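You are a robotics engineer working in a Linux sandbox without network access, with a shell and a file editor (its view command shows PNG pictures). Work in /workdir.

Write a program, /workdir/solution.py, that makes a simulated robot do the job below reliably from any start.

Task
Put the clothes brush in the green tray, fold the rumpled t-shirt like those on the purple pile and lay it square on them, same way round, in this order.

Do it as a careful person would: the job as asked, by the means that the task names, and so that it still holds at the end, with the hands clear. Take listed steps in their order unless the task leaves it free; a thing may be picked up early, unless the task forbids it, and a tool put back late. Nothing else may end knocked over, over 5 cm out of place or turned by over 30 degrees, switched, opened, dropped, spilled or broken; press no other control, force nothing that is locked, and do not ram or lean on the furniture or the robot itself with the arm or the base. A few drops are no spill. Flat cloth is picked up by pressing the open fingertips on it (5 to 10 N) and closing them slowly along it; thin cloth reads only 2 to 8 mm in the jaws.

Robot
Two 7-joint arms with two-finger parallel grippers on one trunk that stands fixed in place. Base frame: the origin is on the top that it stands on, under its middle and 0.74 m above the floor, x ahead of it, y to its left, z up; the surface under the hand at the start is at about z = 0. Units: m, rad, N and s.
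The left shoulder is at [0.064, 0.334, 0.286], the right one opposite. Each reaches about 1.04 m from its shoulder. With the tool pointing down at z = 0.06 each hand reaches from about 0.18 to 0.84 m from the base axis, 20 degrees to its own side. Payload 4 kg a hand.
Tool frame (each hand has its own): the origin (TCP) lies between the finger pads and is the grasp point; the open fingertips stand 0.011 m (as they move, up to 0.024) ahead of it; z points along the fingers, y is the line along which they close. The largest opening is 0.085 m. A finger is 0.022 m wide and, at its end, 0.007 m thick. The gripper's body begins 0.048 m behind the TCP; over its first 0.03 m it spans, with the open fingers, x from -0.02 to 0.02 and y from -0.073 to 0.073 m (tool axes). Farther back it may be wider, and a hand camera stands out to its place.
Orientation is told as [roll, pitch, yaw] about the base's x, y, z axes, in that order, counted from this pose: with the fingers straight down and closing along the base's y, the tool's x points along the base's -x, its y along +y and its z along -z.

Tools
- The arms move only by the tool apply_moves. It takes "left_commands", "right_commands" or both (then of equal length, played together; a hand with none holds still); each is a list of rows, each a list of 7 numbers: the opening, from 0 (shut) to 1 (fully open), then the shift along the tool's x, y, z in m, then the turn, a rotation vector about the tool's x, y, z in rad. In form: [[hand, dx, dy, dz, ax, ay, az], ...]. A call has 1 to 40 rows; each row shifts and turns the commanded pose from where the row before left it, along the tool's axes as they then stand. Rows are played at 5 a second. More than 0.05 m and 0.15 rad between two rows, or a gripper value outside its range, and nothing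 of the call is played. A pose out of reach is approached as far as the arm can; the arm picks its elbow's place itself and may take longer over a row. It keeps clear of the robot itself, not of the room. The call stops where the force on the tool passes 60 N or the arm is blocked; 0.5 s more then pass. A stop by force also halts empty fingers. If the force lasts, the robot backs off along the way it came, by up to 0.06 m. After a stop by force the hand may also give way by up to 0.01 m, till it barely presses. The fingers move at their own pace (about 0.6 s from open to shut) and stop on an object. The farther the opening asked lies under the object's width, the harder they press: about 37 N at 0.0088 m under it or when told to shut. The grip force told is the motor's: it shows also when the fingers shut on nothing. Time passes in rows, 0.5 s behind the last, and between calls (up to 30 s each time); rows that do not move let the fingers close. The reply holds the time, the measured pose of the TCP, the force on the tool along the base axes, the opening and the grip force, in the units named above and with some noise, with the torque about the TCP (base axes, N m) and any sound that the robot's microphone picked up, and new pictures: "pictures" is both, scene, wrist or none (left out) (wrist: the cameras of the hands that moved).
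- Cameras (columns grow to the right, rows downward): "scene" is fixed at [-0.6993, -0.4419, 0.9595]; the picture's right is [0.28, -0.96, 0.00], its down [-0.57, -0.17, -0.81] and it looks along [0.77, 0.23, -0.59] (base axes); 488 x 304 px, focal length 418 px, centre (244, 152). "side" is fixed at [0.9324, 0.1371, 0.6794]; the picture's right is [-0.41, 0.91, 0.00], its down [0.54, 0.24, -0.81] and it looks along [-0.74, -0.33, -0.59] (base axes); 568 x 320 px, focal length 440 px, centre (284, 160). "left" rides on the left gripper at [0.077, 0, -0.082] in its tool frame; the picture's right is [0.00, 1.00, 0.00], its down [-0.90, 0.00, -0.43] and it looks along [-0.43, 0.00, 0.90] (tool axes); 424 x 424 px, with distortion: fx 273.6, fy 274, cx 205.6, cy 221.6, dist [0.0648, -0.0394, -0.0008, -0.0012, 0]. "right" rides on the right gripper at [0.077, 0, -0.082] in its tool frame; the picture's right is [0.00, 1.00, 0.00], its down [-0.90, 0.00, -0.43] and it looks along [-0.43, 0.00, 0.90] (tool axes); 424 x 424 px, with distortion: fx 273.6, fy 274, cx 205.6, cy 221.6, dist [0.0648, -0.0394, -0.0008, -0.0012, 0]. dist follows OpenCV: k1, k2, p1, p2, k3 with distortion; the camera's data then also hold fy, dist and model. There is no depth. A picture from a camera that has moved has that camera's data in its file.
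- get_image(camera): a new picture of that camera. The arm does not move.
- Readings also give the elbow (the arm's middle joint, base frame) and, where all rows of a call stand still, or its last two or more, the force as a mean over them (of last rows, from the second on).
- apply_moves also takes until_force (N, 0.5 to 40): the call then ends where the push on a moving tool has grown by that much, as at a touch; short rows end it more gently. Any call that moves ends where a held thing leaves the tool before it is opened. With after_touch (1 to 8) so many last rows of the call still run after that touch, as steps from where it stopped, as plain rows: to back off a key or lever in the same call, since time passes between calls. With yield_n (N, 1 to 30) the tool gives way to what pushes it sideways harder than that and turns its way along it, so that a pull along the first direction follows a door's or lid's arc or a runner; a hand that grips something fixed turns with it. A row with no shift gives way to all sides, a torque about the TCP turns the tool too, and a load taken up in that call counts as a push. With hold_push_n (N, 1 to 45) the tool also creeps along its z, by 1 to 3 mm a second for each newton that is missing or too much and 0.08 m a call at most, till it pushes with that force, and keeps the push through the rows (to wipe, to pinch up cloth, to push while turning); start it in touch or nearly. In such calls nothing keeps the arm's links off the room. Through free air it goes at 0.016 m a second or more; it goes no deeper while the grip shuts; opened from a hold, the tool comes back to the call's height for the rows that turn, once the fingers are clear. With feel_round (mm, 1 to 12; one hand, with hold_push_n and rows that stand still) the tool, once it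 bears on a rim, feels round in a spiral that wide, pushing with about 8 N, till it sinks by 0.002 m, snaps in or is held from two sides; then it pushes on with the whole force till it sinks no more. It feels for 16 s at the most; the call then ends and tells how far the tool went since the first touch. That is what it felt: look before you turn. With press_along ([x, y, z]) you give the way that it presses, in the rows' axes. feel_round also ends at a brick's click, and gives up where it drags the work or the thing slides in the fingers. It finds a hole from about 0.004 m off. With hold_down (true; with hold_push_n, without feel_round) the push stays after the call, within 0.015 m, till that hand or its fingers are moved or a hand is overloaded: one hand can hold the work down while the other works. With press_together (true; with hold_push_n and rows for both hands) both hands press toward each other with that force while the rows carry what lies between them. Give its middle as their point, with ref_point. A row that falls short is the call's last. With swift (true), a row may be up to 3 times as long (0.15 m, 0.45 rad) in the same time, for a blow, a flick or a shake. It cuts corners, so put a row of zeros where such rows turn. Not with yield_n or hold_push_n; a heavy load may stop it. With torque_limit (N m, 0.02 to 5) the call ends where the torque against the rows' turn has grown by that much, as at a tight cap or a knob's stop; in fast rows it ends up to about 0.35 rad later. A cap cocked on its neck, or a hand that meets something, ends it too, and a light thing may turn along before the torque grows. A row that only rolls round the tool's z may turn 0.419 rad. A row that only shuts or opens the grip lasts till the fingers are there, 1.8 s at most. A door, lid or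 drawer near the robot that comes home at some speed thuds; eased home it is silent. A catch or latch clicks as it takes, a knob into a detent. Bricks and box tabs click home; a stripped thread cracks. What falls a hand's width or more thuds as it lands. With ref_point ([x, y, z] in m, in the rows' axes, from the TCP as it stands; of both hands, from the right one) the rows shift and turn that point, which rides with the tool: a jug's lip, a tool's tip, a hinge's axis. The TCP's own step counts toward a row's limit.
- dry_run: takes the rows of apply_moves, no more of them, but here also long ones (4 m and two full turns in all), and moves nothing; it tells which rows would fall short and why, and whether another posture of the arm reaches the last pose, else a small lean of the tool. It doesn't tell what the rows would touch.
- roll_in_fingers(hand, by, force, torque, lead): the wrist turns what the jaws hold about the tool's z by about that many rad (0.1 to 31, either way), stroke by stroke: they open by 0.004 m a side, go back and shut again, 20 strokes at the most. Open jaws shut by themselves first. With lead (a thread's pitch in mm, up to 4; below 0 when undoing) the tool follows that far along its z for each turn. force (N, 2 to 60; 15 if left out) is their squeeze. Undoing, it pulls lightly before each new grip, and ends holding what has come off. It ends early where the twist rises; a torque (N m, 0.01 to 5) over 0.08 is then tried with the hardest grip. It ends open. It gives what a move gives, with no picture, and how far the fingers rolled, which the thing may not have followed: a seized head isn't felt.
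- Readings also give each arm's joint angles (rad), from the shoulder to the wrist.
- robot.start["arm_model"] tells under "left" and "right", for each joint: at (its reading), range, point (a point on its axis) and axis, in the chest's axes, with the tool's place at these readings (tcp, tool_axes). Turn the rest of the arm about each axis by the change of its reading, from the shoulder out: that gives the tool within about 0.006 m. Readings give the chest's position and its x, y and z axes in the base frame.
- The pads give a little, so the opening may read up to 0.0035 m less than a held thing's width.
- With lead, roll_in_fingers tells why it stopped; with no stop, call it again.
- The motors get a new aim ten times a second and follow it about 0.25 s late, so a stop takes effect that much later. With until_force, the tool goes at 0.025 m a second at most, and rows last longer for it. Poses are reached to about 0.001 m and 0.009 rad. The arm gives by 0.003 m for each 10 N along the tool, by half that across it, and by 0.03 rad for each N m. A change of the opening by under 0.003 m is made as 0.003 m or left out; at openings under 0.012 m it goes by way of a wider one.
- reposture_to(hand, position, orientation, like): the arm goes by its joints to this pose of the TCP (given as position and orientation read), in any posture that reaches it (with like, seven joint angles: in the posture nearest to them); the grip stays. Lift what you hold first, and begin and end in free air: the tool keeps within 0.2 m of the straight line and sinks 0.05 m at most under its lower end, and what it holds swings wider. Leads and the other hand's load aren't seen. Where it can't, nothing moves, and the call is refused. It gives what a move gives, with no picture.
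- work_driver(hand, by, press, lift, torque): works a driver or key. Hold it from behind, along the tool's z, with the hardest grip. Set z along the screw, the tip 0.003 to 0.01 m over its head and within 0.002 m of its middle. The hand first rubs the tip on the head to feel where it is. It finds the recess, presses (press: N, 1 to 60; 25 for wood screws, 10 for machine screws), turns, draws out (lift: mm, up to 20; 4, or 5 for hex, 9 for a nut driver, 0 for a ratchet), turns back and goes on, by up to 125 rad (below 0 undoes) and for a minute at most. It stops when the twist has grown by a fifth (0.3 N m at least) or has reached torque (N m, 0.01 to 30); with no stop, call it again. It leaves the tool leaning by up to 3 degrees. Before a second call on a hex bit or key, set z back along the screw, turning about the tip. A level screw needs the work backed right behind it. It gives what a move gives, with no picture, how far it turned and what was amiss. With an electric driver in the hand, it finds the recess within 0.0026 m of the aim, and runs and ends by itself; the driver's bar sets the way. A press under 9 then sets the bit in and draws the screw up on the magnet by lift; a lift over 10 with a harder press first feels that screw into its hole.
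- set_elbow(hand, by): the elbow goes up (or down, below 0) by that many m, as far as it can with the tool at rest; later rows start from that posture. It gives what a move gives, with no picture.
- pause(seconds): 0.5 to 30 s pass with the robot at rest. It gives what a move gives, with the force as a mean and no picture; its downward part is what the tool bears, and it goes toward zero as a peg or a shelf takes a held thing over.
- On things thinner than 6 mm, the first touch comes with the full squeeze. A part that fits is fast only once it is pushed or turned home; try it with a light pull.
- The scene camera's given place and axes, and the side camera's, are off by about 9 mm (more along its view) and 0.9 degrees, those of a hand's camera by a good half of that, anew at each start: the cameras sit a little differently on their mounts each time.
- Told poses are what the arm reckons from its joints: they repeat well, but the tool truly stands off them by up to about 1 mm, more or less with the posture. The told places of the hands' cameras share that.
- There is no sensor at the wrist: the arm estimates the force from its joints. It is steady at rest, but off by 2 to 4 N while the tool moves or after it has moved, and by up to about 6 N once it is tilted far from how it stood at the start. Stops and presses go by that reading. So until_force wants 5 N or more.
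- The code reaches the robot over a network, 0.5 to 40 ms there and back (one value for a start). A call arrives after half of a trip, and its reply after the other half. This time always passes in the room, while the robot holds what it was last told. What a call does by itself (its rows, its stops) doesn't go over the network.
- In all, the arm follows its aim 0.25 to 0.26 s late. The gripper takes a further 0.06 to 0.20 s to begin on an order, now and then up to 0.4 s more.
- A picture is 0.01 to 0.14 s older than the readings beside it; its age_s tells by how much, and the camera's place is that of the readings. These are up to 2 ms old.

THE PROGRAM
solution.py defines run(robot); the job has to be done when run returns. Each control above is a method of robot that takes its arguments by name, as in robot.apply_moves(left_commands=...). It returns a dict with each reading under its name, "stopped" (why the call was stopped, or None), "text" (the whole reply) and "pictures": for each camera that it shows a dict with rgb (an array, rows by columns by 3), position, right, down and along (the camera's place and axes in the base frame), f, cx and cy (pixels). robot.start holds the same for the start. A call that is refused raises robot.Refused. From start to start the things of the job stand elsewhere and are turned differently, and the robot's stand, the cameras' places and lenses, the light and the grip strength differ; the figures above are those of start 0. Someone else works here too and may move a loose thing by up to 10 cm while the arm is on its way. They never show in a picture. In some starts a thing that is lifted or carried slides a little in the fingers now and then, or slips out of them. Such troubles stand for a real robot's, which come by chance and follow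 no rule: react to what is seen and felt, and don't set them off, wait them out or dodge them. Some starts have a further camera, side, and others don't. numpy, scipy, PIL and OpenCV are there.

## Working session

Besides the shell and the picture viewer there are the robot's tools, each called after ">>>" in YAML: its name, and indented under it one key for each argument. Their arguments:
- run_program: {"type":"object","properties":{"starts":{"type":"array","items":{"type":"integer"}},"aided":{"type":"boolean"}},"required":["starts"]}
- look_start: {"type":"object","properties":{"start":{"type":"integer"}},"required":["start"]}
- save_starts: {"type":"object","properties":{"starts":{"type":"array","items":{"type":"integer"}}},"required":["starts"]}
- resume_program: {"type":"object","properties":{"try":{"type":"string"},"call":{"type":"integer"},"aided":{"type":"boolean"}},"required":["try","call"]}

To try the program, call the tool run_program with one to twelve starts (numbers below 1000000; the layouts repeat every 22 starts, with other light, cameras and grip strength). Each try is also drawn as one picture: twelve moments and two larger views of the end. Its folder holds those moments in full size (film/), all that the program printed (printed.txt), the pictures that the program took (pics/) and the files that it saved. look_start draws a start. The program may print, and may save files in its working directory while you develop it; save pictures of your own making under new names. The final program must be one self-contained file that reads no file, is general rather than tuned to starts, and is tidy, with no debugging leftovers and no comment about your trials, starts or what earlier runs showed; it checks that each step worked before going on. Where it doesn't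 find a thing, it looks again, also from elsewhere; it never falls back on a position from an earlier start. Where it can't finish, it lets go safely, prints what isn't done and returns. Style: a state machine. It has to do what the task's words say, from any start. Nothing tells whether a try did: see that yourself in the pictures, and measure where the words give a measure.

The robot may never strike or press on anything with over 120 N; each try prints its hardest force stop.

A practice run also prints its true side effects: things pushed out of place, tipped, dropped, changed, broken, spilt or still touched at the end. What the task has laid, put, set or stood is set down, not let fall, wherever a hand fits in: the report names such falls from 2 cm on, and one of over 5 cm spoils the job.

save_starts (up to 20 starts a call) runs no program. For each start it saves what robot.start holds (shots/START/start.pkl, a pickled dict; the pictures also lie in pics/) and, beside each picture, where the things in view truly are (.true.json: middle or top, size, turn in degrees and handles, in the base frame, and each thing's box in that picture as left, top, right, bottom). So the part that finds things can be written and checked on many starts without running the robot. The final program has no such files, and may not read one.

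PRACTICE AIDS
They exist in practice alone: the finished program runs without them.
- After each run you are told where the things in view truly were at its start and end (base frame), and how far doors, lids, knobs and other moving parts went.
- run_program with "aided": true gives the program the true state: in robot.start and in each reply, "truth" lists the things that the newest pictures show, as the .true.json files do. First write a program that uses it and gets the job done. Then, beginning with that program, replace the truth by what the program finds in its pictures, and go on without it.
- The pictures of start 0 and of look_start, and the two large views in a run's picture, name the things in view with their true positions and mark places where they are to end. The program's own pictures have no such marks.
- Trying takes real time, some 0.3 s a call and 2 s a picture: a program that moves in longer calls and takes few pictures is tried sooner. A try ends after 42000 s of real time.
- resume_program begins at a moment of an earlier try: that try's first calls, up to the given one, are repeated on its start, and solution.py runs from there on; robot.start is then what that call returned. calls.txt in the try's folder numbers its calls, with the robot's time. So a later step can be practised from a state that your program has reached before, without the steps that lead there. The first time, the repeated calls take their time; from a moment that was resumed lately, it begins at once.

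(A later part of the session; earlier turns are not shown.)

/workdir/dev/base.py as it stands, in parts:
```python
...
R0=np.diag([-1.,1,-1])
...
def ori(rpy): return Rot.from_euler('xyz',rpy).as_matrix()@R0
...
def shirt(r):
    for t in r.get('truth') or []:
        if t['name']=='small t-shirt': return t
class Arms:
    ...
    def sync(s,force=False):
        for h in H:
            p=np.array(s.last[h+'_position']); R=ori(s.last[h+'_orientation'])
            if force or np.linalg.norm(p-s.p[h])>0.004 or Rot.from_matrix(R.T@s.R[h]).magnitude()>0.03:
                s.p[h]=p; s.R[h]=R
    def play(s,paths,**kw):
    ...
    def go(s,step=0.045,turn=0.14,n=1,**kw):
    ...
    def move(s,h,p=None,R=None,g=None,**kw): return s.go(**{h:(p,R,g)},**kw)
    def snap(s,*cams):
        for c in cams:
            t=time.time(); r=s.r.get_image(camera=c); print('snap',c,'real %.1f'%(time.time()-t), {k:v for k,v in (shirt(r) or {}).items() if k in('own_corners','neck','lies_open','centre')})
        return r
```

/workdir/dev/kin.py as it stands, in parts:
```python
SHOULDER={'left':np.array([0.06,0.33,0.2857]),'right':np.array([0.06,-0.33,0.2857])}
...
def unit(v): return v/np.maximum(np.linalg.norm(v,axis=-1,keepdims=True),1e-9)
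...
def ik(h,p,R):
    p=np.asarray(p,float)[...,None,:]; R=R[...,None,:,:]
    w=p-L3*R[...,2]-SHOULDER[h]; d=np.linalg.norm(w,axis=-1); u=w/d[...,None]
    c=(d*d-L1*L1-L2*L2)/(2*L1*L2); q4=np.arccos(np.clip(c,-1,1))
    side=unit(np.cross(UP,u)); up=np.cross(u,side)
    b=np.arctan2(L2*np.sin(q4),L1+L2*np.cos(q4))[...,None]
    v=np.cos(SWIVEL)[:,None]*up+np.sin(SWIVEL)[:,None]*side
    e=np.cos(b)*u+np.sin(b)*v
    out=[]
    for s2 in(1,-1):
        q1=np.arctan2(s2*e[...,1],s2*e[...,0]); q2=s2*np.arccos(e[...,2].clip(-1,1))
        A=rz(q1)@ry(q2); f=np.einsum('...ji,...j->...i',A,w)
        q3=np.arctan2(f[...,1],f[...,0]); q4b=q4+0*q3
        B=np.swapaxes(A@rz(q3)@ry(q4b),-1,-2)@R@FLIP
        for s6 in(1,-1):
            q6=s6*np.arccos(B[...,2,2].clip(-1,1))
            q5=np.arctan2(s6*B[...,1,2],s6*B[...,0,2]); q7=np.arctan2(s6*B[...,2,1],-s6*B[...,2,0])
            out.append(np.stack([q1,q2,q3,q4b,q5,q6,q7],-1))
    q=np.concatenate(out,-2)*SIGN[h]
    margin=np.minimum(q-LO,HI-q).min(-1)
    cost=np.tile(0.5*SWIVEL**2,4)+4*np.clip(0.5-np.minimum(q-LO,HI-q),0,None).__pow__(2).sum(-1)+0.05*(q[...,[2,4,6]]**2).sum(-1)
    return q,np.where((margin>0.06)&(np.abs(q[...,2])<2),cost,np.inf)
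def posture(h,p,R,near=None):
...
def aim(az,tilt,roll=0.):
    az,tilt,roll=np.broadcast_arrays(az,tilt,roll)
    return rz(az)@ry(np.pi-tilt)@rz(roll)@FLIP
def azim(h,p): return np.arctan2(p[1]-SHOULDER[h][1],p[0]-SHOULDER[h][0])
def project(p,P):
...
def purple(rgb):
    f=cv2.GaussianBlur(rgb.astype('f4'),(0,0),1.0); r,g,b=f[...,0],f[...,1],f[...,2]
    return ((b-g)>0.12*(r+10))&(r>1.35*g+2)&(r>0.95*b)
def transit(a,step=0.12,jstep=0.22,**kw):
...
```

```bash
cd /workdir; for s in 18 20; do echo == $s; grep -v '^snap' runs/006_start$s/printed.txt | sed 's/ None t/ t/; s/out of reach, approached as far as the arm can//' | cut -c1-170 | head -42; done; grep -v '^snap' runs/006_start10/printed.txt | head -10 | cut -c1-200;  grep -v '^snap' runs/006_start16/printed.txt | head -14 | cut -c1-200; for s in 10 16 18 20; do grep -o 'real [0-9.]*' runs/006_start$s/printed.txt | awk '{s+=$2} END {print s}'; done
```

```text
== 18
   plan left [ 1.28  0.49  0.    1.64 -0.    1.01  0.  ] cost 0.78
   plan right [-0.41 -0.12 -0.    1.96 -0.25  0.86  0.53] cost 0.94
1 left [ 0.192 -0.116  0.18 ] -> [0.1914, -0.1163, 0.1798] [-0.002, 0.0, 1.859] F [1.8, 2.2, -2.0] w 0.0511 t 3.8 sim 3.8 real 3.1
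1 right [ 0.44 -0.43  0.35] -> [0.4395, -0.4303, 0.3494] [0.004, 0.503, -3.134] F [0.3, 0.1, -0.5] w 0.0851 t 3.8 sim 3.8 real 3.1
   got  left [ 1.43  0.49  0.21  1.64 -0.12  1.02  0.11] rows 14
   got  right [-0.37 -0.13  0.04  1.96 -0.25  0.85  0.54] rows 14
2 left [ 0.192 -0.116  0.05 ] -> [0.1923, -0.1168, 0.0507] [-0.002, 0.0, 1.857] F [-0.1, -1.1, -0.1] w 0.0511 t 4.9 sim 1.1 real 8.6
3 left [ 0.192 -0.116  0.05 ] -> [0.1923, -0.1165, 0.0509] [-0.004, 0.0, 1.859] F [0.8, 0.9, 0.4] w 0.0084 t 6.6 sim 1.7 real 40.1
4 left [ 0.242 -0.116  0.3  ] -> [0.2414, -0.1163, 0.2992] [-0.004, 0.0, 1.857] F [-0.3, -0.9, -2.4] w 0.0084 t 7.8 sim 1.2 real 27.4
   plan left [ 0.7  -0.14 -0.    1.5   0.    0.78 -0.  ] cost 0.11
5 left [0.45 0.   0.6 ] -> [0.4496, -0.0011, 0.5994] [-0.002, 0.999, 2.436] F [-0.6, 1.1, -3.5] w 0.008 t 9.9 sim 2.1 real 41.2
   got  left [ 1.04 -0.15  0.27  1.51  0.12  0.78 -0.09] rows 4
   plan right [-0.71  0.7  -0.79  1.4  -0.77  1.59  1.91] cost 0.84
6 right [ 0.493 -0.182  0.425] -> [0.4923, -0.1814, 0.4252] [0.019, 1.293, -1.323] F [0.7, -1.0, 0.2] w 0.0851 t 12.2 sim 2.3 real 45.7
   got  right [-0.6   0.65 -0.56  1.39 -0.87  1.67  2.  ] rows 7
   plan right [-0.61 -0.37 -0.25  1.75 -0.97  1.52  1.3 ] cost 0.35
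7 right [ 0.356 -0.147  0.542] -> [0.3552, -0.1475, 0.541] [0.002, 0.904, -2.145] F [0.6, -1.2, -0.4] w 0.0851 t 13.7 sim 1.5 real 29.2
   got  right [-0.8  -0.39 -0.33  1.75 -1.02  1.6   1.36] rows 5
   low [0.545 0.155 0.23 ] 0.22500000000000014 slice [0.5436  0.14765 0.2456 ] [0.01243141 0.00645968 0.00407922]
   plan right [ 0.02  0.46 -0.55  1.73 -0.88  0.54  1.53] cost 0.47
8 right [0.523 0.072 0.308] -> [0.5232, 0.0717, 0.3073] [-0.003, 0.899, -1.838] F [0.1, -1.6, 0.0] w 0.0851 t 15.6 sim 1.9 real 35.8
   got  right [-0.1   0.52 -0.73  1.71 -0.69  0.47  1.39] rows 5
9 right [0.545 0.151 0.242] -> [0.5453, 0.1507, 0.2432] [0.002, 0.899, -1.838] F [-0.2, -0.8, 0.2] w 0.0851 t 17.5 sim 1.9 real 32.1
10 right [0.545 0.151 0.242] -> [0.544, 0.1512, 0.2417] [0.002, 0.899, -1.838] F [0.9, -0.9, 0.1] w 0.0 t 19.5 sim 2.0 real 35.5
   plan left [ 0.48 -0.25  0.    1.42 -0.02  0.98  0.02] cost 0.05
   plan right [ 0.46 -0.11 -0.    0.96 -0.25  1.12  0.2 ] cost 0.39
11 left [0.45 0.12 0.65] -> [0.4503, 0.1197, 0.6501] [-0.005, 0.998, 2.634] F [-3.5, -1.1, -3.3] w 0.0061 t 22.3 sim 2.8 real 59.8
11 right [ 0.45 -0.06  0.8 ] -> [0.4526, -0.0579, 0.7967] [0.002, 1.197, -2.437] F [-0.1, -0.3, 0.5] w 0.0 t 22.3 sim 2.8 real 59.8
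   got  left [ 0.97 -0.28  0.28  1.42  0.25  1.   -0.18] rows 7
   got  right [ 0.24 -0.1  -0.16  0.96 -0.32  1.12  0.24] rows 7
12 left [0.45 0.12 0.65] -> [0.4505, 0.1197, 0.6496] [-0.007, 0.998, 2.632] F [-3.5, -1.2, -3.3] w 0.0847 t 23.6 sim 1.3 real 15.9
   plan left [-0.35  0.75 -0.38  1.4  -0.93  1.62  2.13] cost 1.37
13 left [0.509 0.12  0.355] -> [0.5086, 0.1186, 0.3548] [-0.009, 1.302, 1.252] F [-2.8, 1.3, -4.6] w 0.0847 t 27.4 sim 3.8 real 27.6
   got  left [-0.43  0.79 -0.54  1.39 -0.84  1.55  2.08] rows 11
   plan left [-0.51 -0.32 -0.39  1.93 -1.    1.25  1.4 ] cost 0.40
14 left [0.37  0.096 0.472] -> [0.3693, 0.095, 0.4714] [0.0, 0.902, 2.061] F [-1.9, -2.2, -3.9] w 0.0851 t 29.3 sim 1.9 real 1.8
   got  left [-0.57 -0.32 -0.43  1.93 -1.02  1.28  1.42] rows 6
   low [0.4426 0.0171 0.06  ] 0.06 slice [0.4426 0.0171 0.08  ] [0.01959433 0.01959433 0.00408248]
   plan left [-0.34  0.63 -0.45  2.27 -1.47  0.62  2.75] cost 1.25
15 left [0.428 0.094 0.142] -> [0.4286, 0.0938, 0.1427] [0.003, 0.904, 1.763] F [-1.0, -0.7, -2.9] w 0.0851 t 32.1 sim 2.8 real 2.6
   got  left [-0.37  0.66 -0.49  2.25 -1.45  0.6   2.74] rows 7
16 left [0.443 0.013 0.077] -> [0.4433, 0.0139, 0.077] [0.003, 0.904, 1.763] F [-0.4, -1.6, -1.3] w 0.0851 t 34.0 sim 1.9 real 14.3
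== 20
   plan left [ 1.29  0.45  0.    1.71 -0.    0.98  0.  ] cost 0.60
   plan right [ 0.64 -0.21  0.85  1.96  0.06  0.84  0.21] cost 0.93
1 left [ 0.185 -0.098  0.18 ] -> [0.1844, -0.098, 0.1802] [0.0, 0.002, 1.855] F [-0.4, -0.6, -1.7] w 0.0511 t 3.5 sim 3.5 real 2.6
1 right [ 0.44 -0.43  0.35] -> [0.4398, -0.4297, 0.3495] [0.002, 0.499, -3.14] F [-0.7, 0.1, -2.3] w 0.085 t 3.5 sim 3.5 real 2.6
   got  left [ 1.54  0.46  0.37  1.72 -0.2   1.    0.19] rows 13
   got  right [ 0.64 -0.24  0.84  1.98  0.09  0.84  0.19] rows 13
2 left [ 0.185 -0.098  0.05 ] -> [0.1843, -0.0976, 0.05] [0.002, 0.0, 1.852] F [-0.4, -0.5, 0.9] w 0.0511 t 4.6 sim 1.1 real 9.8
3 left [ 0.185 -0.098  0.05 ] -> [0.1846, -0.0979, 0.0509] [0.0, 0.002, 1.852] F [0.1, -0.4, 0.9] w 0.007 t 6.5 sim 1.9 real 45.5
4 left [ 0.235 -0.098  0.3  ] -> [0.2348, -0.0978, 0.3003] [0.002, 0.003, 1.854] F [-0.1, 0.3, -1.2] w 0.0066 t 7.8 sim 1.3 real 25.7
   plan left [ 0.7  -0.14 -0.    1.5   0.    0.78 -0.  ] cost 0.11
5 left [0.45 0.   0.6 ] -> [0.4501, 0.0007, 0.6006] [0.003, 0.998, 2.44] F [0.5, -0.5, -0.7] w 0.0066 t 9.4 sim 1.6 real 29.3
   got  left [ 1.18 -0.16  0.39  1.51  0.16  0.79 -0.12] rows 4
   plan right [-0.52  0.62 -0.42  1.4  -0.94  1.73  2.04] cost 1.37
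6 right [ 0.493 -0.182  0.425] -> [0.4929, -0.1818, 0.4253] [0.012, 1.295, -1.328] F [-2.6, 0.3, 0.6] w 0.085 t 12.2 sim 2.8 real 47.0
   got  right [-0.29  0.59 -0.02  1.4  -1.08  1.88  2.14] rows 9
   plan right [-0.13 -0.35 -0.    1.75 -0.81  1.35  1.16] cost 0.33
7 right [ 0.356 -0.147  0.542] -> [0.3555, -0.1469, 0.541] [-0.012, 0.901, -2.155] F [-0.8, 1.0, -2.3] w 0.085 t 13.8 sim 1.6 real 28.9
   got  right [-0.21 -0.35 -0.04  1.75 -0.84  1.37  1.18] rows 5
   low [0.4975 0.145  0.26  ] 0.25500000000000017 slice [0.49824503 0.13672185 0.2757947 ] [0.01190746 0.01340957 0.00403186]
   plan right [ 0.42  0.28 -0.    1.82 -1.13  0.73  1.66] cost 0.35
8 right [0.477 0.061 0.338] -> [0.4776, 0.0617, 0.3379] [-0.005, 0.901, -1.843] F [-1.3, -0.1, -1.2] w 0.085 t 15.3 sim 1.5 real 29.5
   got  right [ 0.14  0.3  -0.35  1.82 -1.02  0.64  1.58] rows 4
9 right [0.499 0.14  0.273] -> [0.4987, 0.1405, 0.2721] [-0.003, 0.9, -1.845] F [-1.6, 0.9, -1.4] w 0.085 t 17.2 sim 1.9 real 30.9
10 right [0.499 0.14  0.273] -> [0.4995, 0.1403, 0.2727] [-0.003, 0.9, -1.845] F [-1.5, 1.4, -0.4] w 0.0 t 18.8 sim 1.6 real 22.9
   plan left [ 1.03 -0.28  0.31  1.42  0.28  1.   -0.21] cost 0.06
   plan right [ 0.46 -0.11 -0.    0.96 -0.25  1.12  0.2 ] cost 0.46
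11 left [0.45 0.12 0.65] -> [0.425, 0.0932, 0.5887] [-0.021, 0.822, 2.545] F [-3.8, 4.4, -16.5] w 0.0062 stopped in row 6 (right hand): the arm was blocked; the commanded
11 right [ 0.45 -0.06  0.8 ] -> [0.5758, 0.0949, 0.4552] [-0.059, 0.761, -2.188] F [2.8, -3.6, -16.9] w 0.0 stopped in row 6 (right hand): the arm was blocked; the comman
    ['stops so far: 1', 'stopped in row 6 (right hand): the arm was blocked; the commanded pose is now the measured one']
   got  left [ 1.1  -0.24  0.34  1.46  0.23  1.1  -0.17] rows 7
   got  right [ 0.46  0.39 -0.11  1.17 -0.36  0.92  0.55] rows 7
12 left [0.425 0.093 0.589] -> [0.4392, 0.0698, 0.6423] [0.011, 1.007, 2.541] F [-1.8, -0.3, 1.2] w 0.0507 stopped in row 1 (right hand): the arm was blocked; the command
    ['stops so far: 2', 'stopped in row 1 (right hand): the arm was blocked; the commanded pose is now the measured one']
   plan left [-0.72  0.76 -0.37  1.38 -0.94  1.62  2.12] cost 1.52
13 left [0.562 0.302 0.355] -> [0.4401, 0.0695, 0.6382] [0.004, 0.999, 2.531] F [0.6, -3.8, -3.2] w 0.0846 stopped in row 1 (right hand): the arm was blocked; the command
    ['stops so far: 3', 'stopped in row 1 (right hand): the arm was blocked; the commanded pose is now the measured one']
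   got  left [ 1.08 -0.25  0.32  1.45  0.22  0.94 -0.15] rows 11
   plan left [ 0.82 -0.4   0.65  1.92 -0.3   0.78  0.71] cost 0.34
14 left [0.442 0.228 0.472] -> [0.4424, 0.2277, 0.473] [0.009, 0.911, 2.459] F [0.4, -0.4, 0.8] w 0.085 t 23.4 sim 1.4 real 15.7
    ['stops so far: 3']
   got  left [ 1.19 -0.57  0.74  1.95  0.16  0.74  0.27] rows 4
Traceback (most recent call last):
1 left [0.44 0.43 0.35] -> [0.4408, 0.4295, 0.3504] [-0.003, 0.499, 3.14] F [-1.7, -1.6, 0.3] w 0.0853 None t 3.7 sim 3.7 real 2.8
1 right [ 0.182 -0.176  0.18 ] -> [0.1824, -0.1765, 0.1801] [0.0, 0.003, -2.242] F [0.2, 3.9, -1.0] w 0.0512 None t 3.7 sim 3.7 real 2.8
   got  left [ 0.03 -0.14  0.38  1.96 -0.15  0.84  0.43] rows 11
   got  right [ 0.12 -0.08 -0.7   2.39 -0.08  0.82  0.13] rows 11
2 right [ 0.182 -0.176  0.05 ] -> [0.1818, -0.176, 0.1086] [0.002, 0.003, -2.242] F [-0.4, 2.2, -0.7] w 0.0512 None t 5.4 sim 1.7 real 1.4
    ['right hand out of reach, approached as far as the arm can: row 2 (row 2: joint 4 at its end (1 is at the shoulder); short by 0.015 m and 0.0 rad)']
3 right [ 0.182 -0.176  0.109] -> [0.1819, -0.176, 0.1086] [0.002, 0.003, -2.242] F [-0.4, 2.2, -0.6] w 0.0 None t 6.8 sim 1.4 real 1.3
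4 right [ 0.232 -0.176  0.3  ] -> [0.2331, -0.1757, 0.3002] [0.0, 0.005, -2.241] F [0.9, 1.0, -0.4] w 0.0 None t 8.7 sim 1.9 real 1.9
   plan left [ 1.7   0.56  0.47  1.59 -0.28  1.06  0.24] cost 0.72
   plan right [ 0.64 -0.21  0.85  1.96  0.06  0.84  0.21] cost 0.96
1 left [ 0.142 -0.143  0.18 ] -> [0.1419, -0.1422, 0.1805] [0.0, 0.002, 1.745] F [1.1, -1.6, -0.8] w 0.0513 None t 3.3 sim 3.3 real 2.7
1 right [ 0.44 -0.43  0.35] -> [0.4401, -0.4295, 0.3503] [0.007, 0.498, -3.136] F [0.0, -0.9, 1.4] w 0.0851 None t 3.3 sim 3.3 real 2.7
   got  left [ 1.67  0.54  0.42  1.6  -0.24  1.05  0.21] rows 13
   got  right [ 0.8  -0.29  0.93  1.98  0.2   0.85  0.08] rows 13
2 left [ 0.142 -0.143  0.05 ] -> [0.1419, -0.143, 0.0506] [0.002, 0.0, 1.744] F [-0.3, -0.1, 0.7] w 0.0513 None t 4.5 sim 1.2 real 9.4
3 left [ 0.142 -0.143  0.05 ] -> [0.142, -0.1426, 0.0505] [0.0, 0.002, 1.744] F [2.9, -0.6, 1.4] w 0.0065 None t 7.1 sim 2.6 real 57.5
4 left [ 0.192 -0.143  0.3  ] -> [0.1918, -0.1424, 0.2997] [0.0, 0.002, 1.742] F [0.5, 0.7, 0.7] w 0.0061 None t 8.5 sim 1.4 real 26.1
   plan left [ 0.7  -0.14 -0.    1.5   0.    0.78 -0.  ] cost 0.14
5 left [0.45 0.   0.6 ] -> [0.4498, 0.0003, 0.6] [0.0, 0.997, 2.436] F [-0.4, -1.8, -1.3] w 0.0061 None t 10.0 sim 1.5 real 29.0
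   got  left [ 1.22 -0.16  0.41  1.51  0.18  0.79 -0.13] rows 4
   plan right [ 2.25 -0.95  1.78  1.4  -0.38  1.38  1.59] cost 1.50
6 right [ 0.493 -0.182  0.425] -> [0.4934, -0.1811, 0.4246] [0.009, 1.3, -1.323] F [-1.9, 0.0, 3.9] w 0.0851 None t 12.0 sim 2.0 real 40.7
54.1
499.9
615.4
408.5
```

View /workdir/runs/006_start20/film.png

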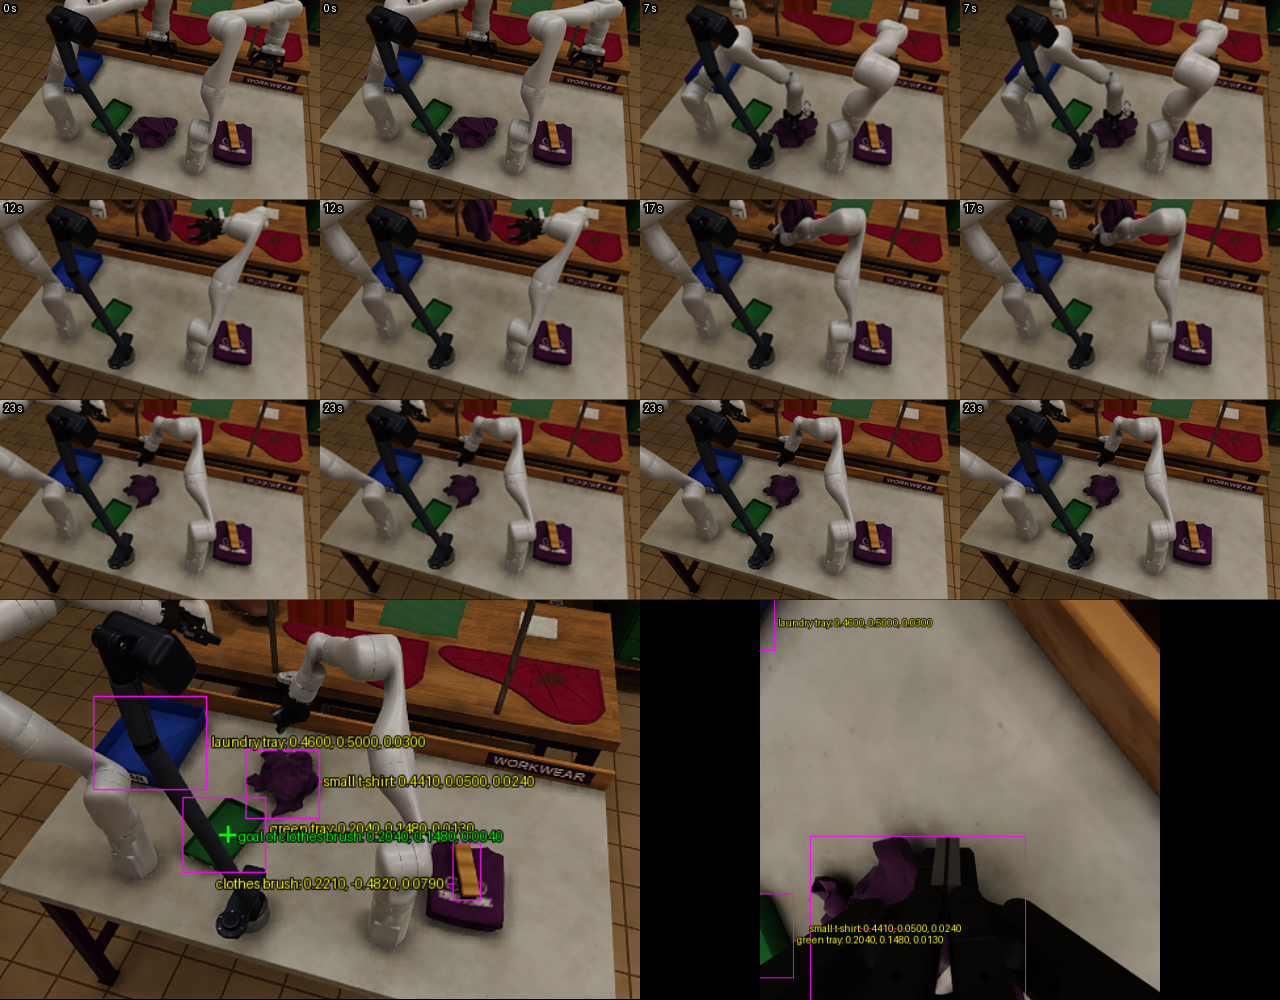

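```bash
cd /workdir; cat > dev/mont.py <<'E'
import sys,cv2,numpy as np,os
def mont(files,out,cols=4,w=380,gamma=0.7):
    ims=[]
    for f in files:
        im=cv2.imread(f) if isinstance(f,str) else f
        s=w/max(im.shape[:2]); im=cv2.resize(im,None,fx=s,fy=s,interpolation=cv2.INTER_AREA if s<1 else cv2.INTER_CUBIC)
        im=(255*(im/255.)**gamma).astype('u1')
        if isinstance(f,str): cv2.putText(im,f.split('/')[-3].split('_',1)[-1]+' '+os.path.basename(f)[:-4] if f.count('/')>2 else f[-30:-4],(3,14),0,0.45,(0,255,255),1)
        ims.append(im)
    rows=[]
    for i in range(0,len(ims),cols):
        r=ims[i:i+cols]; h=max(x.shape[0] for x in r); o=np.zeros((h,w*cols,3),'u1')
        for j,x in enumerate(r): o[:x.shape[0],j*w:j*w+x.shape[1]]=x
        rows.append(o)
    cv2.imwrite(out,np.vstack(rows))
if __name__=='__main__':
    mont(sys.argv[4:],sys.argv[1],int(sys.argv[2]),int(sys.argv[3]))
E
python3 dev/mont.py tmp/a.png 4 380 $(ls runs/006_start18/pics/0*_right.png | sed -n 2,5p) $(ls runs/006_start20/pics/0*_right.png | sed -n 2,5p); grep '^snap' runs/006_start18/printed.txt | head -5 | cut -c1-250
```

```text
snap right real 1.5 {'centre': [0.485, -0.027, 0.518], 'own_corners': [[0.493, -0.075, 0.376], [0.528, -0.039, 0.37], [0.476, -0.014, 0.476], [0.557, -0.015, 0.476]], 'lies_open': 0.12, 'neck': [0.468, 0.019, 0.449]}
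snap right real 0.8 {'centre': [0.485, -0.028, 0.517], 'own_corners': [[0.493, -0.079, 0.376], [0.528, -0.044, 0.37], [0.476, -0.014, 0.476], [0.558, -0.017, 0.476]], 'lies_open': 0.12, 'neck': [0.468, 0.019, 0.449]}
snap side real 1.0 {'centre': [0.485, -0.028, 0.517], 'own_corners': [[0.493, -0.079, 0.376], [0.527, -0.045, 0.37], [0.476, -0.015, 0.476], [0.558, -0.017, 0.476]], 'lies_open': 0.12, 'neck': [0.468, 0.019, 0.449]}
snap right real 1.9 {'centre': [0.487, 0.004, 0.521], 'own_corners': [[0.498, 0.043, 0.386], [0.525, 0.057, 0.393], [0.464, 0.03, 0.493], [0.567, 0.024, 0.485]], 'lies_open': 0.11, 'neck': [0.461, 0.043, 0.457]}
snap right real 0.9 {'centre': [0.486, -0.013, 0.516], 'own_corners': [[0.53, 0.026, 0.384], [0.537, 0.036, 0.379], [0.468, 0.005, 0.48], [0.56, -0.011, 0.47]], 'lies_open': 0.1, 'neck': [0.46, 0.022, 0.449]}
```

View /workdir/tmp/a.png

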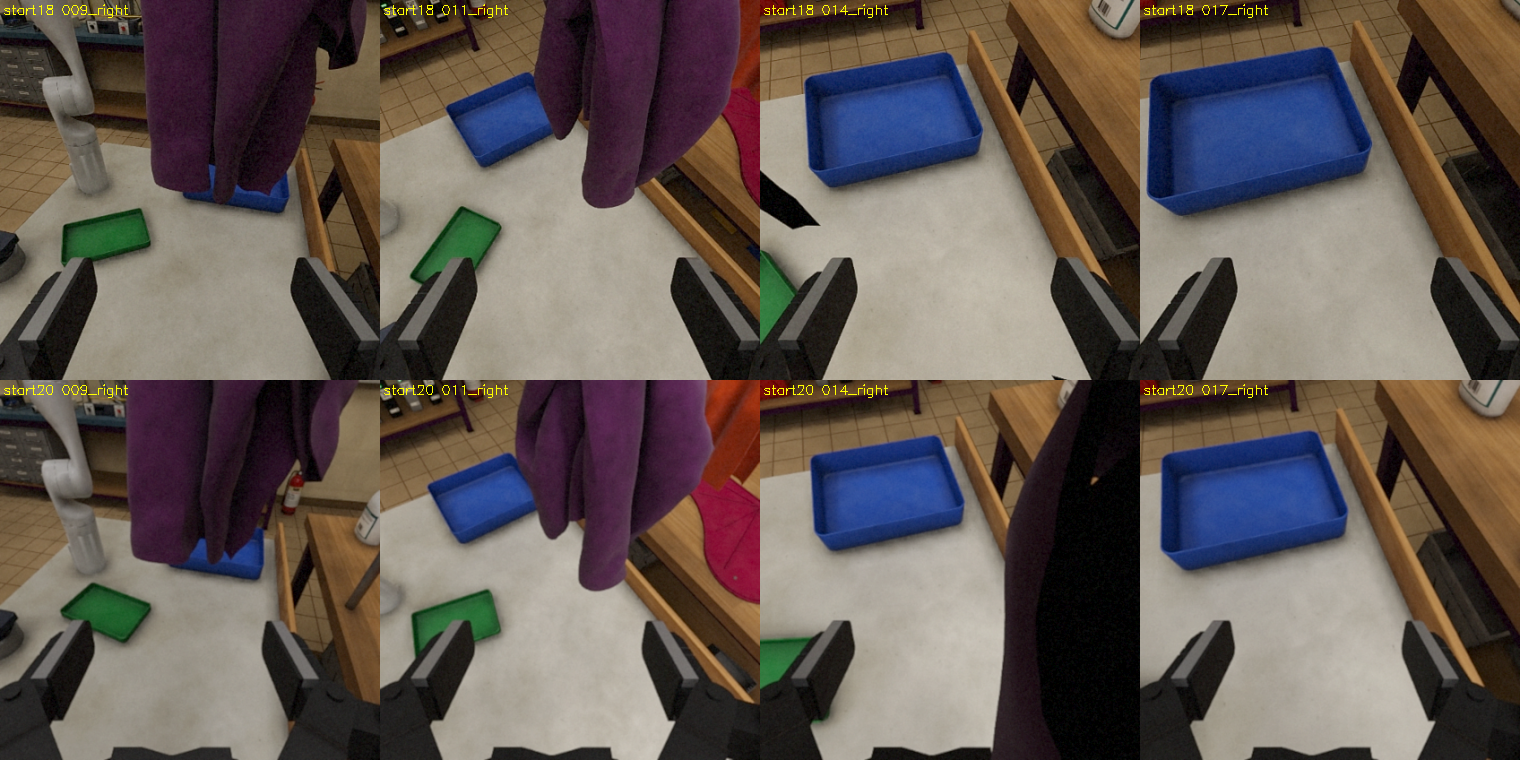

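```bash
cd /workdir; cat > dev/exp.py <<'E'
import builtins,re
_log=open('log.txt','a',buffering=1)
def print(*a): builtins.print(*a,file=_log)
START=int((re.findall(r'start(\d+)',os.getcwd()) or ['0'])[-1])
def other(h): return 'left' if h=='right' else 'right'
RES=0.0025; XS=np.arange(0.85,0.0,-RES); YS=np.arange(0.5,-0.65,-RES)
GRID=np.stack([*np.meshgrid(XS,YS,indexing='ij'),np.full((len(XS),len(YS)),0.005)],-1)
def pix(p): return int(round((YS[0]-p[1])/RES)),int(round((XS[0]-p[0])/RES))
def park(h): return (SHOULDER[h]*[1,1,0]+[0.33,0.15*np.sign(SHOULDER[h][1]),0.38],aim(0.2*np.sign(SHOULDER[h][1]),0.5),1.)
def look(a,h,c=(0.5,-0.1),z=0.68,name=''):
    R=aim(0.,0.68); p=np.array([*c,z])-R@[0.077,0,-0.082]
    o=other(h); transit(a,**{h:(p,R,1.),o:park(o)})
    r=a.snap(h); pic=r['pictures'][h]; u,v=project(pic,GRID)
    im=cv2.remap(pic['rgb'],u.astype('f4'),v.astype('f4'),cv2.INTER_CUBIC)
    m=purple(im).astype('u1')
    for t in a.r.start['truth']:
        if t['name'].startswith('folded'): cv2.circle(m,pix(t['centre']),int(0.17/RES),0,-1)
    n,lab,st,_=cv2.connectedComponentsWithStats(cv2.morphologyEx(m,cv2.MORPH_OPEN,np.ones((3,3))))
    m=lab==1+st[1:,4].argmax(); t=shirt(r)
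    d=im[:,:,::-1].copy()
    if t:
        for k,col in zip(t['own_corners']+[t['neck']],[(0,255,0)]*2+[(255,255,0)]*2+[(0,255,255)]): cv2.circle(d,pix(k),3,col,1)
    a.k=getattr(a,'k',0)+1; cv2.imwrite('o_%02d.png'%a.k,d)
    print('look',a.k,'area %.4f'%(m.sum()*RES*RES))
    return GRID[m][:,:2],t
def down(h,p,close):
    az=azim(h,p); roll=(az+np.pi/2-np.arctan2(close[1],close[0])+np.pi/2)%np.pi-np.pi/2
    return az,roll
def pose(h,p,close,tilt=0.):
    az,roll=down(h,p,close); return aim(az,tilt,roll)
def tilt_at(z): return float(np.clip((z-0.15)*2.0,0,1.1))
def xyz(p,z): return np.array([p[0],p[1],z])
def pinch(a,spec,mode):
    w=0.5
    transit(a,**{h:(xyz(p,0.12),pose(h,p,c),w) for h,(p,c) in spec.items()},**{h:park(h) for h in H if h not in spec})
    if mode==0:
        a.go(**{h:(xyz(p,0.026),) for h,(p,c) in spec.items()})
        for h in spec: a.go(**{h:(None,None,None)},n=4,hold_push_n=7)
        for h in spec: a.go(**{h:(None,None,0)},n=6,hold_push_n=7)
        a.sync(True)
    else:
        z={1:0.0205,2:0.022,3:0.024}[mode]
        a.go(**{h:(xyz(p,0.04),) for h,(p,c) in spec.items()})
        a.go(**{h:(xyz(p,z),) for h,(p,c) in spec.items()},n=2)
        a.go(**{h:(xyz(p,z+0.0015),None,0) for h,(p,c) in spec.items()},n=5)
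def carry(a,ways,step=0.06,**kw):
    n=[max(1,int(np.ceil(max(np.linalg.norm(np.array(w[i])-(a.p[h] if i==0 else w[i-1])) for h,w in ways.items())/step))) for i in range(len(next(iter(ways.values()))))]
    paths={}
    for h,w in ways.items():
        p0=a.p[h]; paths[h]=[]; Rprev=a.R[h]
        for k,p1 in zip(n,w):
            for u in np.arange(1,k+1)/k:
                p=p0+u*(np.array(p1)-p0); az=azim(h,p)
                R=Rot.from_rotvec(tilt_at(p[2])*np.array([np.sin(az),-np.cos(az),0])).as_matrix()@a.flat[h]
                paths[h].append((p,R,a.g[h]))
            p0=np.array(p1)
    return a.play(paths,swift=True,**kw)
def release(a,hs):
    a.go(**{h:(None,None,0.4) for h in hs}); a.go(**{h:(a.p[h]+[0,0,0.12],) for h in hs},step=0.06,swift=True)
def tip(P,d,inset=0.018):
    s=P@d; T=P[s>s.max()-0.008].mean(0); N=P[np.linalg.norm(P-T,axis=1)<0.05].mean(0); u=unit(N-T)
    return T+u*(inset-0.005),u
def perp(u): return np.array([-u[1],u[0]])
E
cat > tmp/e.py <<'E'
def run(robot):
    a=Arms(robot); t=shirt(robot.start); c=np.array(t['centre']); k=[0,10,16,18,20,22,32,38,40,42,44,54].index(START); mode=k%4
    print('mode',mode)
    h='left'; R=aim(azim(h,c),0.)
    transit(a,**{h:(xyz(c,0.15),R,0.6),'right':park('right')})
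    a.move(h,xyz(c,0.05)); a.move(h,g=0); a.flat={h:a.R[h]}
    carry(a,{h:[xyz(c,0.3),[0.53,-0.25,0.42]]},0.09); carry(a,{h:[[0.53,0.12,0.05]]}); release(a,[h])
    P,t=look(a,'left')
    h='right'; p,u=tip(P,np.array([0,-1.])); pinch(a,{h:(p,perp(u))},mode); a.flat={h:a.R[h]}
    carry(a,{h:[xyz(p+[0,0.1],0.3),[0.53,0.15,0.66]]},0.09); carry(a,{h:[[0.53,-0.45,0.04]]}); release(a,[h])
    P,t=look(a,'right')
    p1,u1=tip(P,np.array([0,1.])); p2,u2=tip(P,np.array([0,-1.]))
    pinch(a,{'left':(p1,perp(u1)),'right':(p2,perp(u2))},mode); a.flat=dict(a.R)
    d=np.linalg.norm(p1-p2)/2; y=-0.1
    carry(a,{'left':[[0.5,y+d,0.45]],'right':[[0.5,y-d,0.45]]},0.08); a.snap('side','scene')
    for i in range(2):
        d+=0.015; a.go(left=([0.5,y+d,0.45],),right=([0.5,y-d,0.45],)); a.snap('side')
        if abs(a.last['left_ft_force'][1]-a.last['right_ft_force'][1])>10: break
    carry(a,{'left':[[0.3,y+d,0.4],[0.68,y+d,0.04]],'right':[[0.3,y-d,0.4],[0.68,y-d,0.04]]}); release(a,H)
    P,t=look(a,'left')
    s=sorted([np.array(q[:2]) for q in t['own_corners'][2:]],key=lambda q:-q[1]); sp={}
    for h,q in zip(H,s):
        u=unit(P[np.linalg.norm(P-q,axis=1)<0.05].mean(0)-q); sp[h]=(q+0.015*u,perp(u))
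    pinch(a,sp,mode); a.flat={h:pose(h,[0.5,y+0.25*g],[1,0]) for h,g in zip(H,(1,-1))}
    a.go(**{h:(a.p[h]+[0,0,0.2],a.flat[h]) for h in H},step=0.08,turn=0.4,swift=True)
    d=0.2
    carry(a,{'left':[[0.5,y+d,0.55]],'right':[[0.5,y-d,0.55]]},0.08); a.snap('side','scene')
    for i in range(5):
        d+=0.015; a.go(left=([0.5,y+d,0.55],),right=([0.5,y-d,0.55],)); a.snap('side')
        if abs(a.last['left_ft_force'][1]-a.last['right_ft_force'][1])>10: break
    carry(a,{'left':[[0.22,y+d,0.48],[0.68,y+d,0.04]],'right':[[0.22,y-d,0.48],[0.68,y-d,0.04]]}); release(a,H)
    P,t=look(a,'left')
E
cat dev/base.py dev/kin.py dev/exp.py tmp/e.py > solution.py
cat > dev/mock0.py <<'E'
# kinematic stand-in for the robot: checks row limits and reachability only
import sys,os,pickle,json,copy
sys.path.insert(0,'/workdir'); s=int(sys.argv[1]); os.makedirs(f'/workdir/tmp/m_start{s}',exist_ok=True); os.chdir(f'/workdir/tmp/m_start{s}'); open('log.txt','w')
exec(open('/workdir/solution.py').read())
class Mock:
    class Refused(Exception): pass
    def __init__(m):
        m.start=pickle.load(open(f'/workdir/shots/{s%22}/start.pkl','rb')); m.start['truth']=json.load(open(f'/workdir/shots/{s%22}/pics/000_scene.true.json'))['things']
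        m.st=copy.deepcopy(m.start); m.p={h:np.array(m.st[h+'_position']) for h in H}; m.R={h:ori(m.st[h+'_orientation']) for h in H}
        t=shirt(m.st); t['own_corners'][2:]=[[0.35,0.05,0],[0.65,-0.35,0]]
    def apply_moves(m,swift=False,**kw):
        for h in H:
            for i,r in enumerate(kw.get(h+'_commands',[])):
                k=3 if swift else 1
                assert np.linalg.norm(r[1:4])<=0.05*k and np.linalg.norm(r[4:])<=0.15*k,(h,i,r)
                m.p[h]=m.p[h]+m.R[h]@r[1:4]; m.R[h]=m.R[h]@Rot.from_rotvec(r[4:]).as_matrix()
                q0=np.array(m.st[h+'_joint angles']); q,c=ik(h,m.p[h],m.R[h]); c=c+3*((q-q0)**2).sum(-1); q=q[c.argmin()]
                if not np.isfinite(c.min()) or np.abs(q-q0).max()>1: builtins.print('BAD',h,i,np.round(m.p[h],3),np.round(q0,2),np.round(q,2),c.min())
                m.st[h+'_joint angles']=q
            m.st[h+'_position']=np.round(m.p[h],4); m.st[h+'_orientation']=Rot.from_matrix(m.R[h]@R0.T).as_euler('xyz')
        m.st['t']+=0.5+0.2*max(len(kw.get(h+'_commands',[])) for h in H); m.st['text']=''
        return dict(m.st)
    def get_image(m,camera):
        r=dict(m.st)
        if camera in H:
            p=dict(m.start['pictures'][camera]); R=m.R[camera]; p.update(position=m.p[camera]+R@[0.077,0,-0.082],right=R[:,1],down=R@[-0.902,0,-0.431],along=R@[-0.431,0,0.902])
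            im=np.full((424,424,3),150,'u1'); u,v=project(p,np.array([[0.35,0.05,0],[0.53,0.15,0],[0.65,-0.35,0],[0.5,-0.42,0]])); cv2.fillPoly(im,[np.c_[u,v].astype('i4')],(80,20,60)); p['rgb']=im; r['pictures']={camera:p}
        return r
m=Mock(); run(m); builtins.print('t',m.st['t'])
E
for s in 0 10 18; do python3 dev/mock0.py $s 2>&1 | tail -12; done
```

```text
BAD right 4 [ 0.22  -0.375  0.48 ] [-0.2  -0.68  0.    1.86  0.    1.28 -1.37] [ 1.09  0.73 -3.06  1.89 -0.68  2.07  0.23] inf
BAD right 5 [ 0.262 -0.375  0.44 ] [ 1.09  0.73 -3.06  1.89 -0.68  2.07  0.23] [-0.51 -0.68 -0.04  1.97 -0.17  1.29 -1.1 ] 49.17303335663687
t 72.90000000000002
BAD right 9 [0.528 0.086 0.609] [ 2.82 -0.44  1.5   1.24  0.86  1.19  0.08] [ 1.46  0.33  1.18  1.06 -0.61  1.06  0.87] 16.362894486789184
BAD right 4 [ 0.22  -0.375  0.48 ] [-0.21 -0.68 -0.    1.86 -0.    1.28 -1.37] [ 1.09  0.73 -3.06  1.89 -0.68  2.07  0.22] inf
BAD right 5 [ 0.262 -0.375  0.44 ] [ 1.09  0.73 -3.06  1.89 -0.68  2.07  0.22] [-0.51 -0.68 -0.04  1.97 -0.17  1.29 -1.1 ] 49.1727940763922
t 64.50000000000001
BAD right 4 [ 0.22  -0.375  0.48 ] [-0.21 -0.68  0.    1.86 -0.    1.28 -1.37] [ 1.09  0.73 -3.06  1.89 -0.68  2.07  0.22] inf
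BAD right 5 [ 0.262 -0.375  0.44 ] [ 1.09  0.73 -3.06  1.89 -0.68  2.07  0.22] [-0.51 -0.68 -0.04  1.97 -0.17  1.29 -1.1 ] 49.17279407639219
t 64.10000000000002
```

```bash
cd /workdir; sed -i 's/np.abs(q\[...,2\])<2)/np.abs(q[...,2])<1.2)/' dev/kin.py; sed -i 's/\[0.22,y+d,0.48\],\[0.68,y+d,0.04\]/[0.3,y+d,0.48],[0.71,y+d,0.04]/; s/\[0.22,y-d,0.48\],\[0.68,y-d,0.04\]/[0.3,y-d,0.48],[0.71,y-d,0.04]/' tmp/e.py; cat dev/base.py dev/kin.py dev/exp.py tmp/e.py > solution.py; for s in 0 10 16 18 20; do python3 dev/mock0.py $s 2>&1 | tail -12; done
```

```text
t 72.70000000000002
BAD right 5 [ 0.345 -0.636  0.353] [-0.18  0.22  1.02  1.62 -0.38  1.24 -0.55] [-0.94  0.08 -0.    1.68 -0.18  1.15 -0.56] 5.115951715507845
t 63.70000000000001
t 64.30000000000001
t 63.90000000000001
BAD right 4 [ 0.419 -0.519  0.363] [ 0.35  0.21  1.06  1.57 -0.24  1.32 -1.45] [-0.51  0.08  0.    1.62 -0.03  1.25 -1.42] 5.849756367084451
t 72.30000000000003
```

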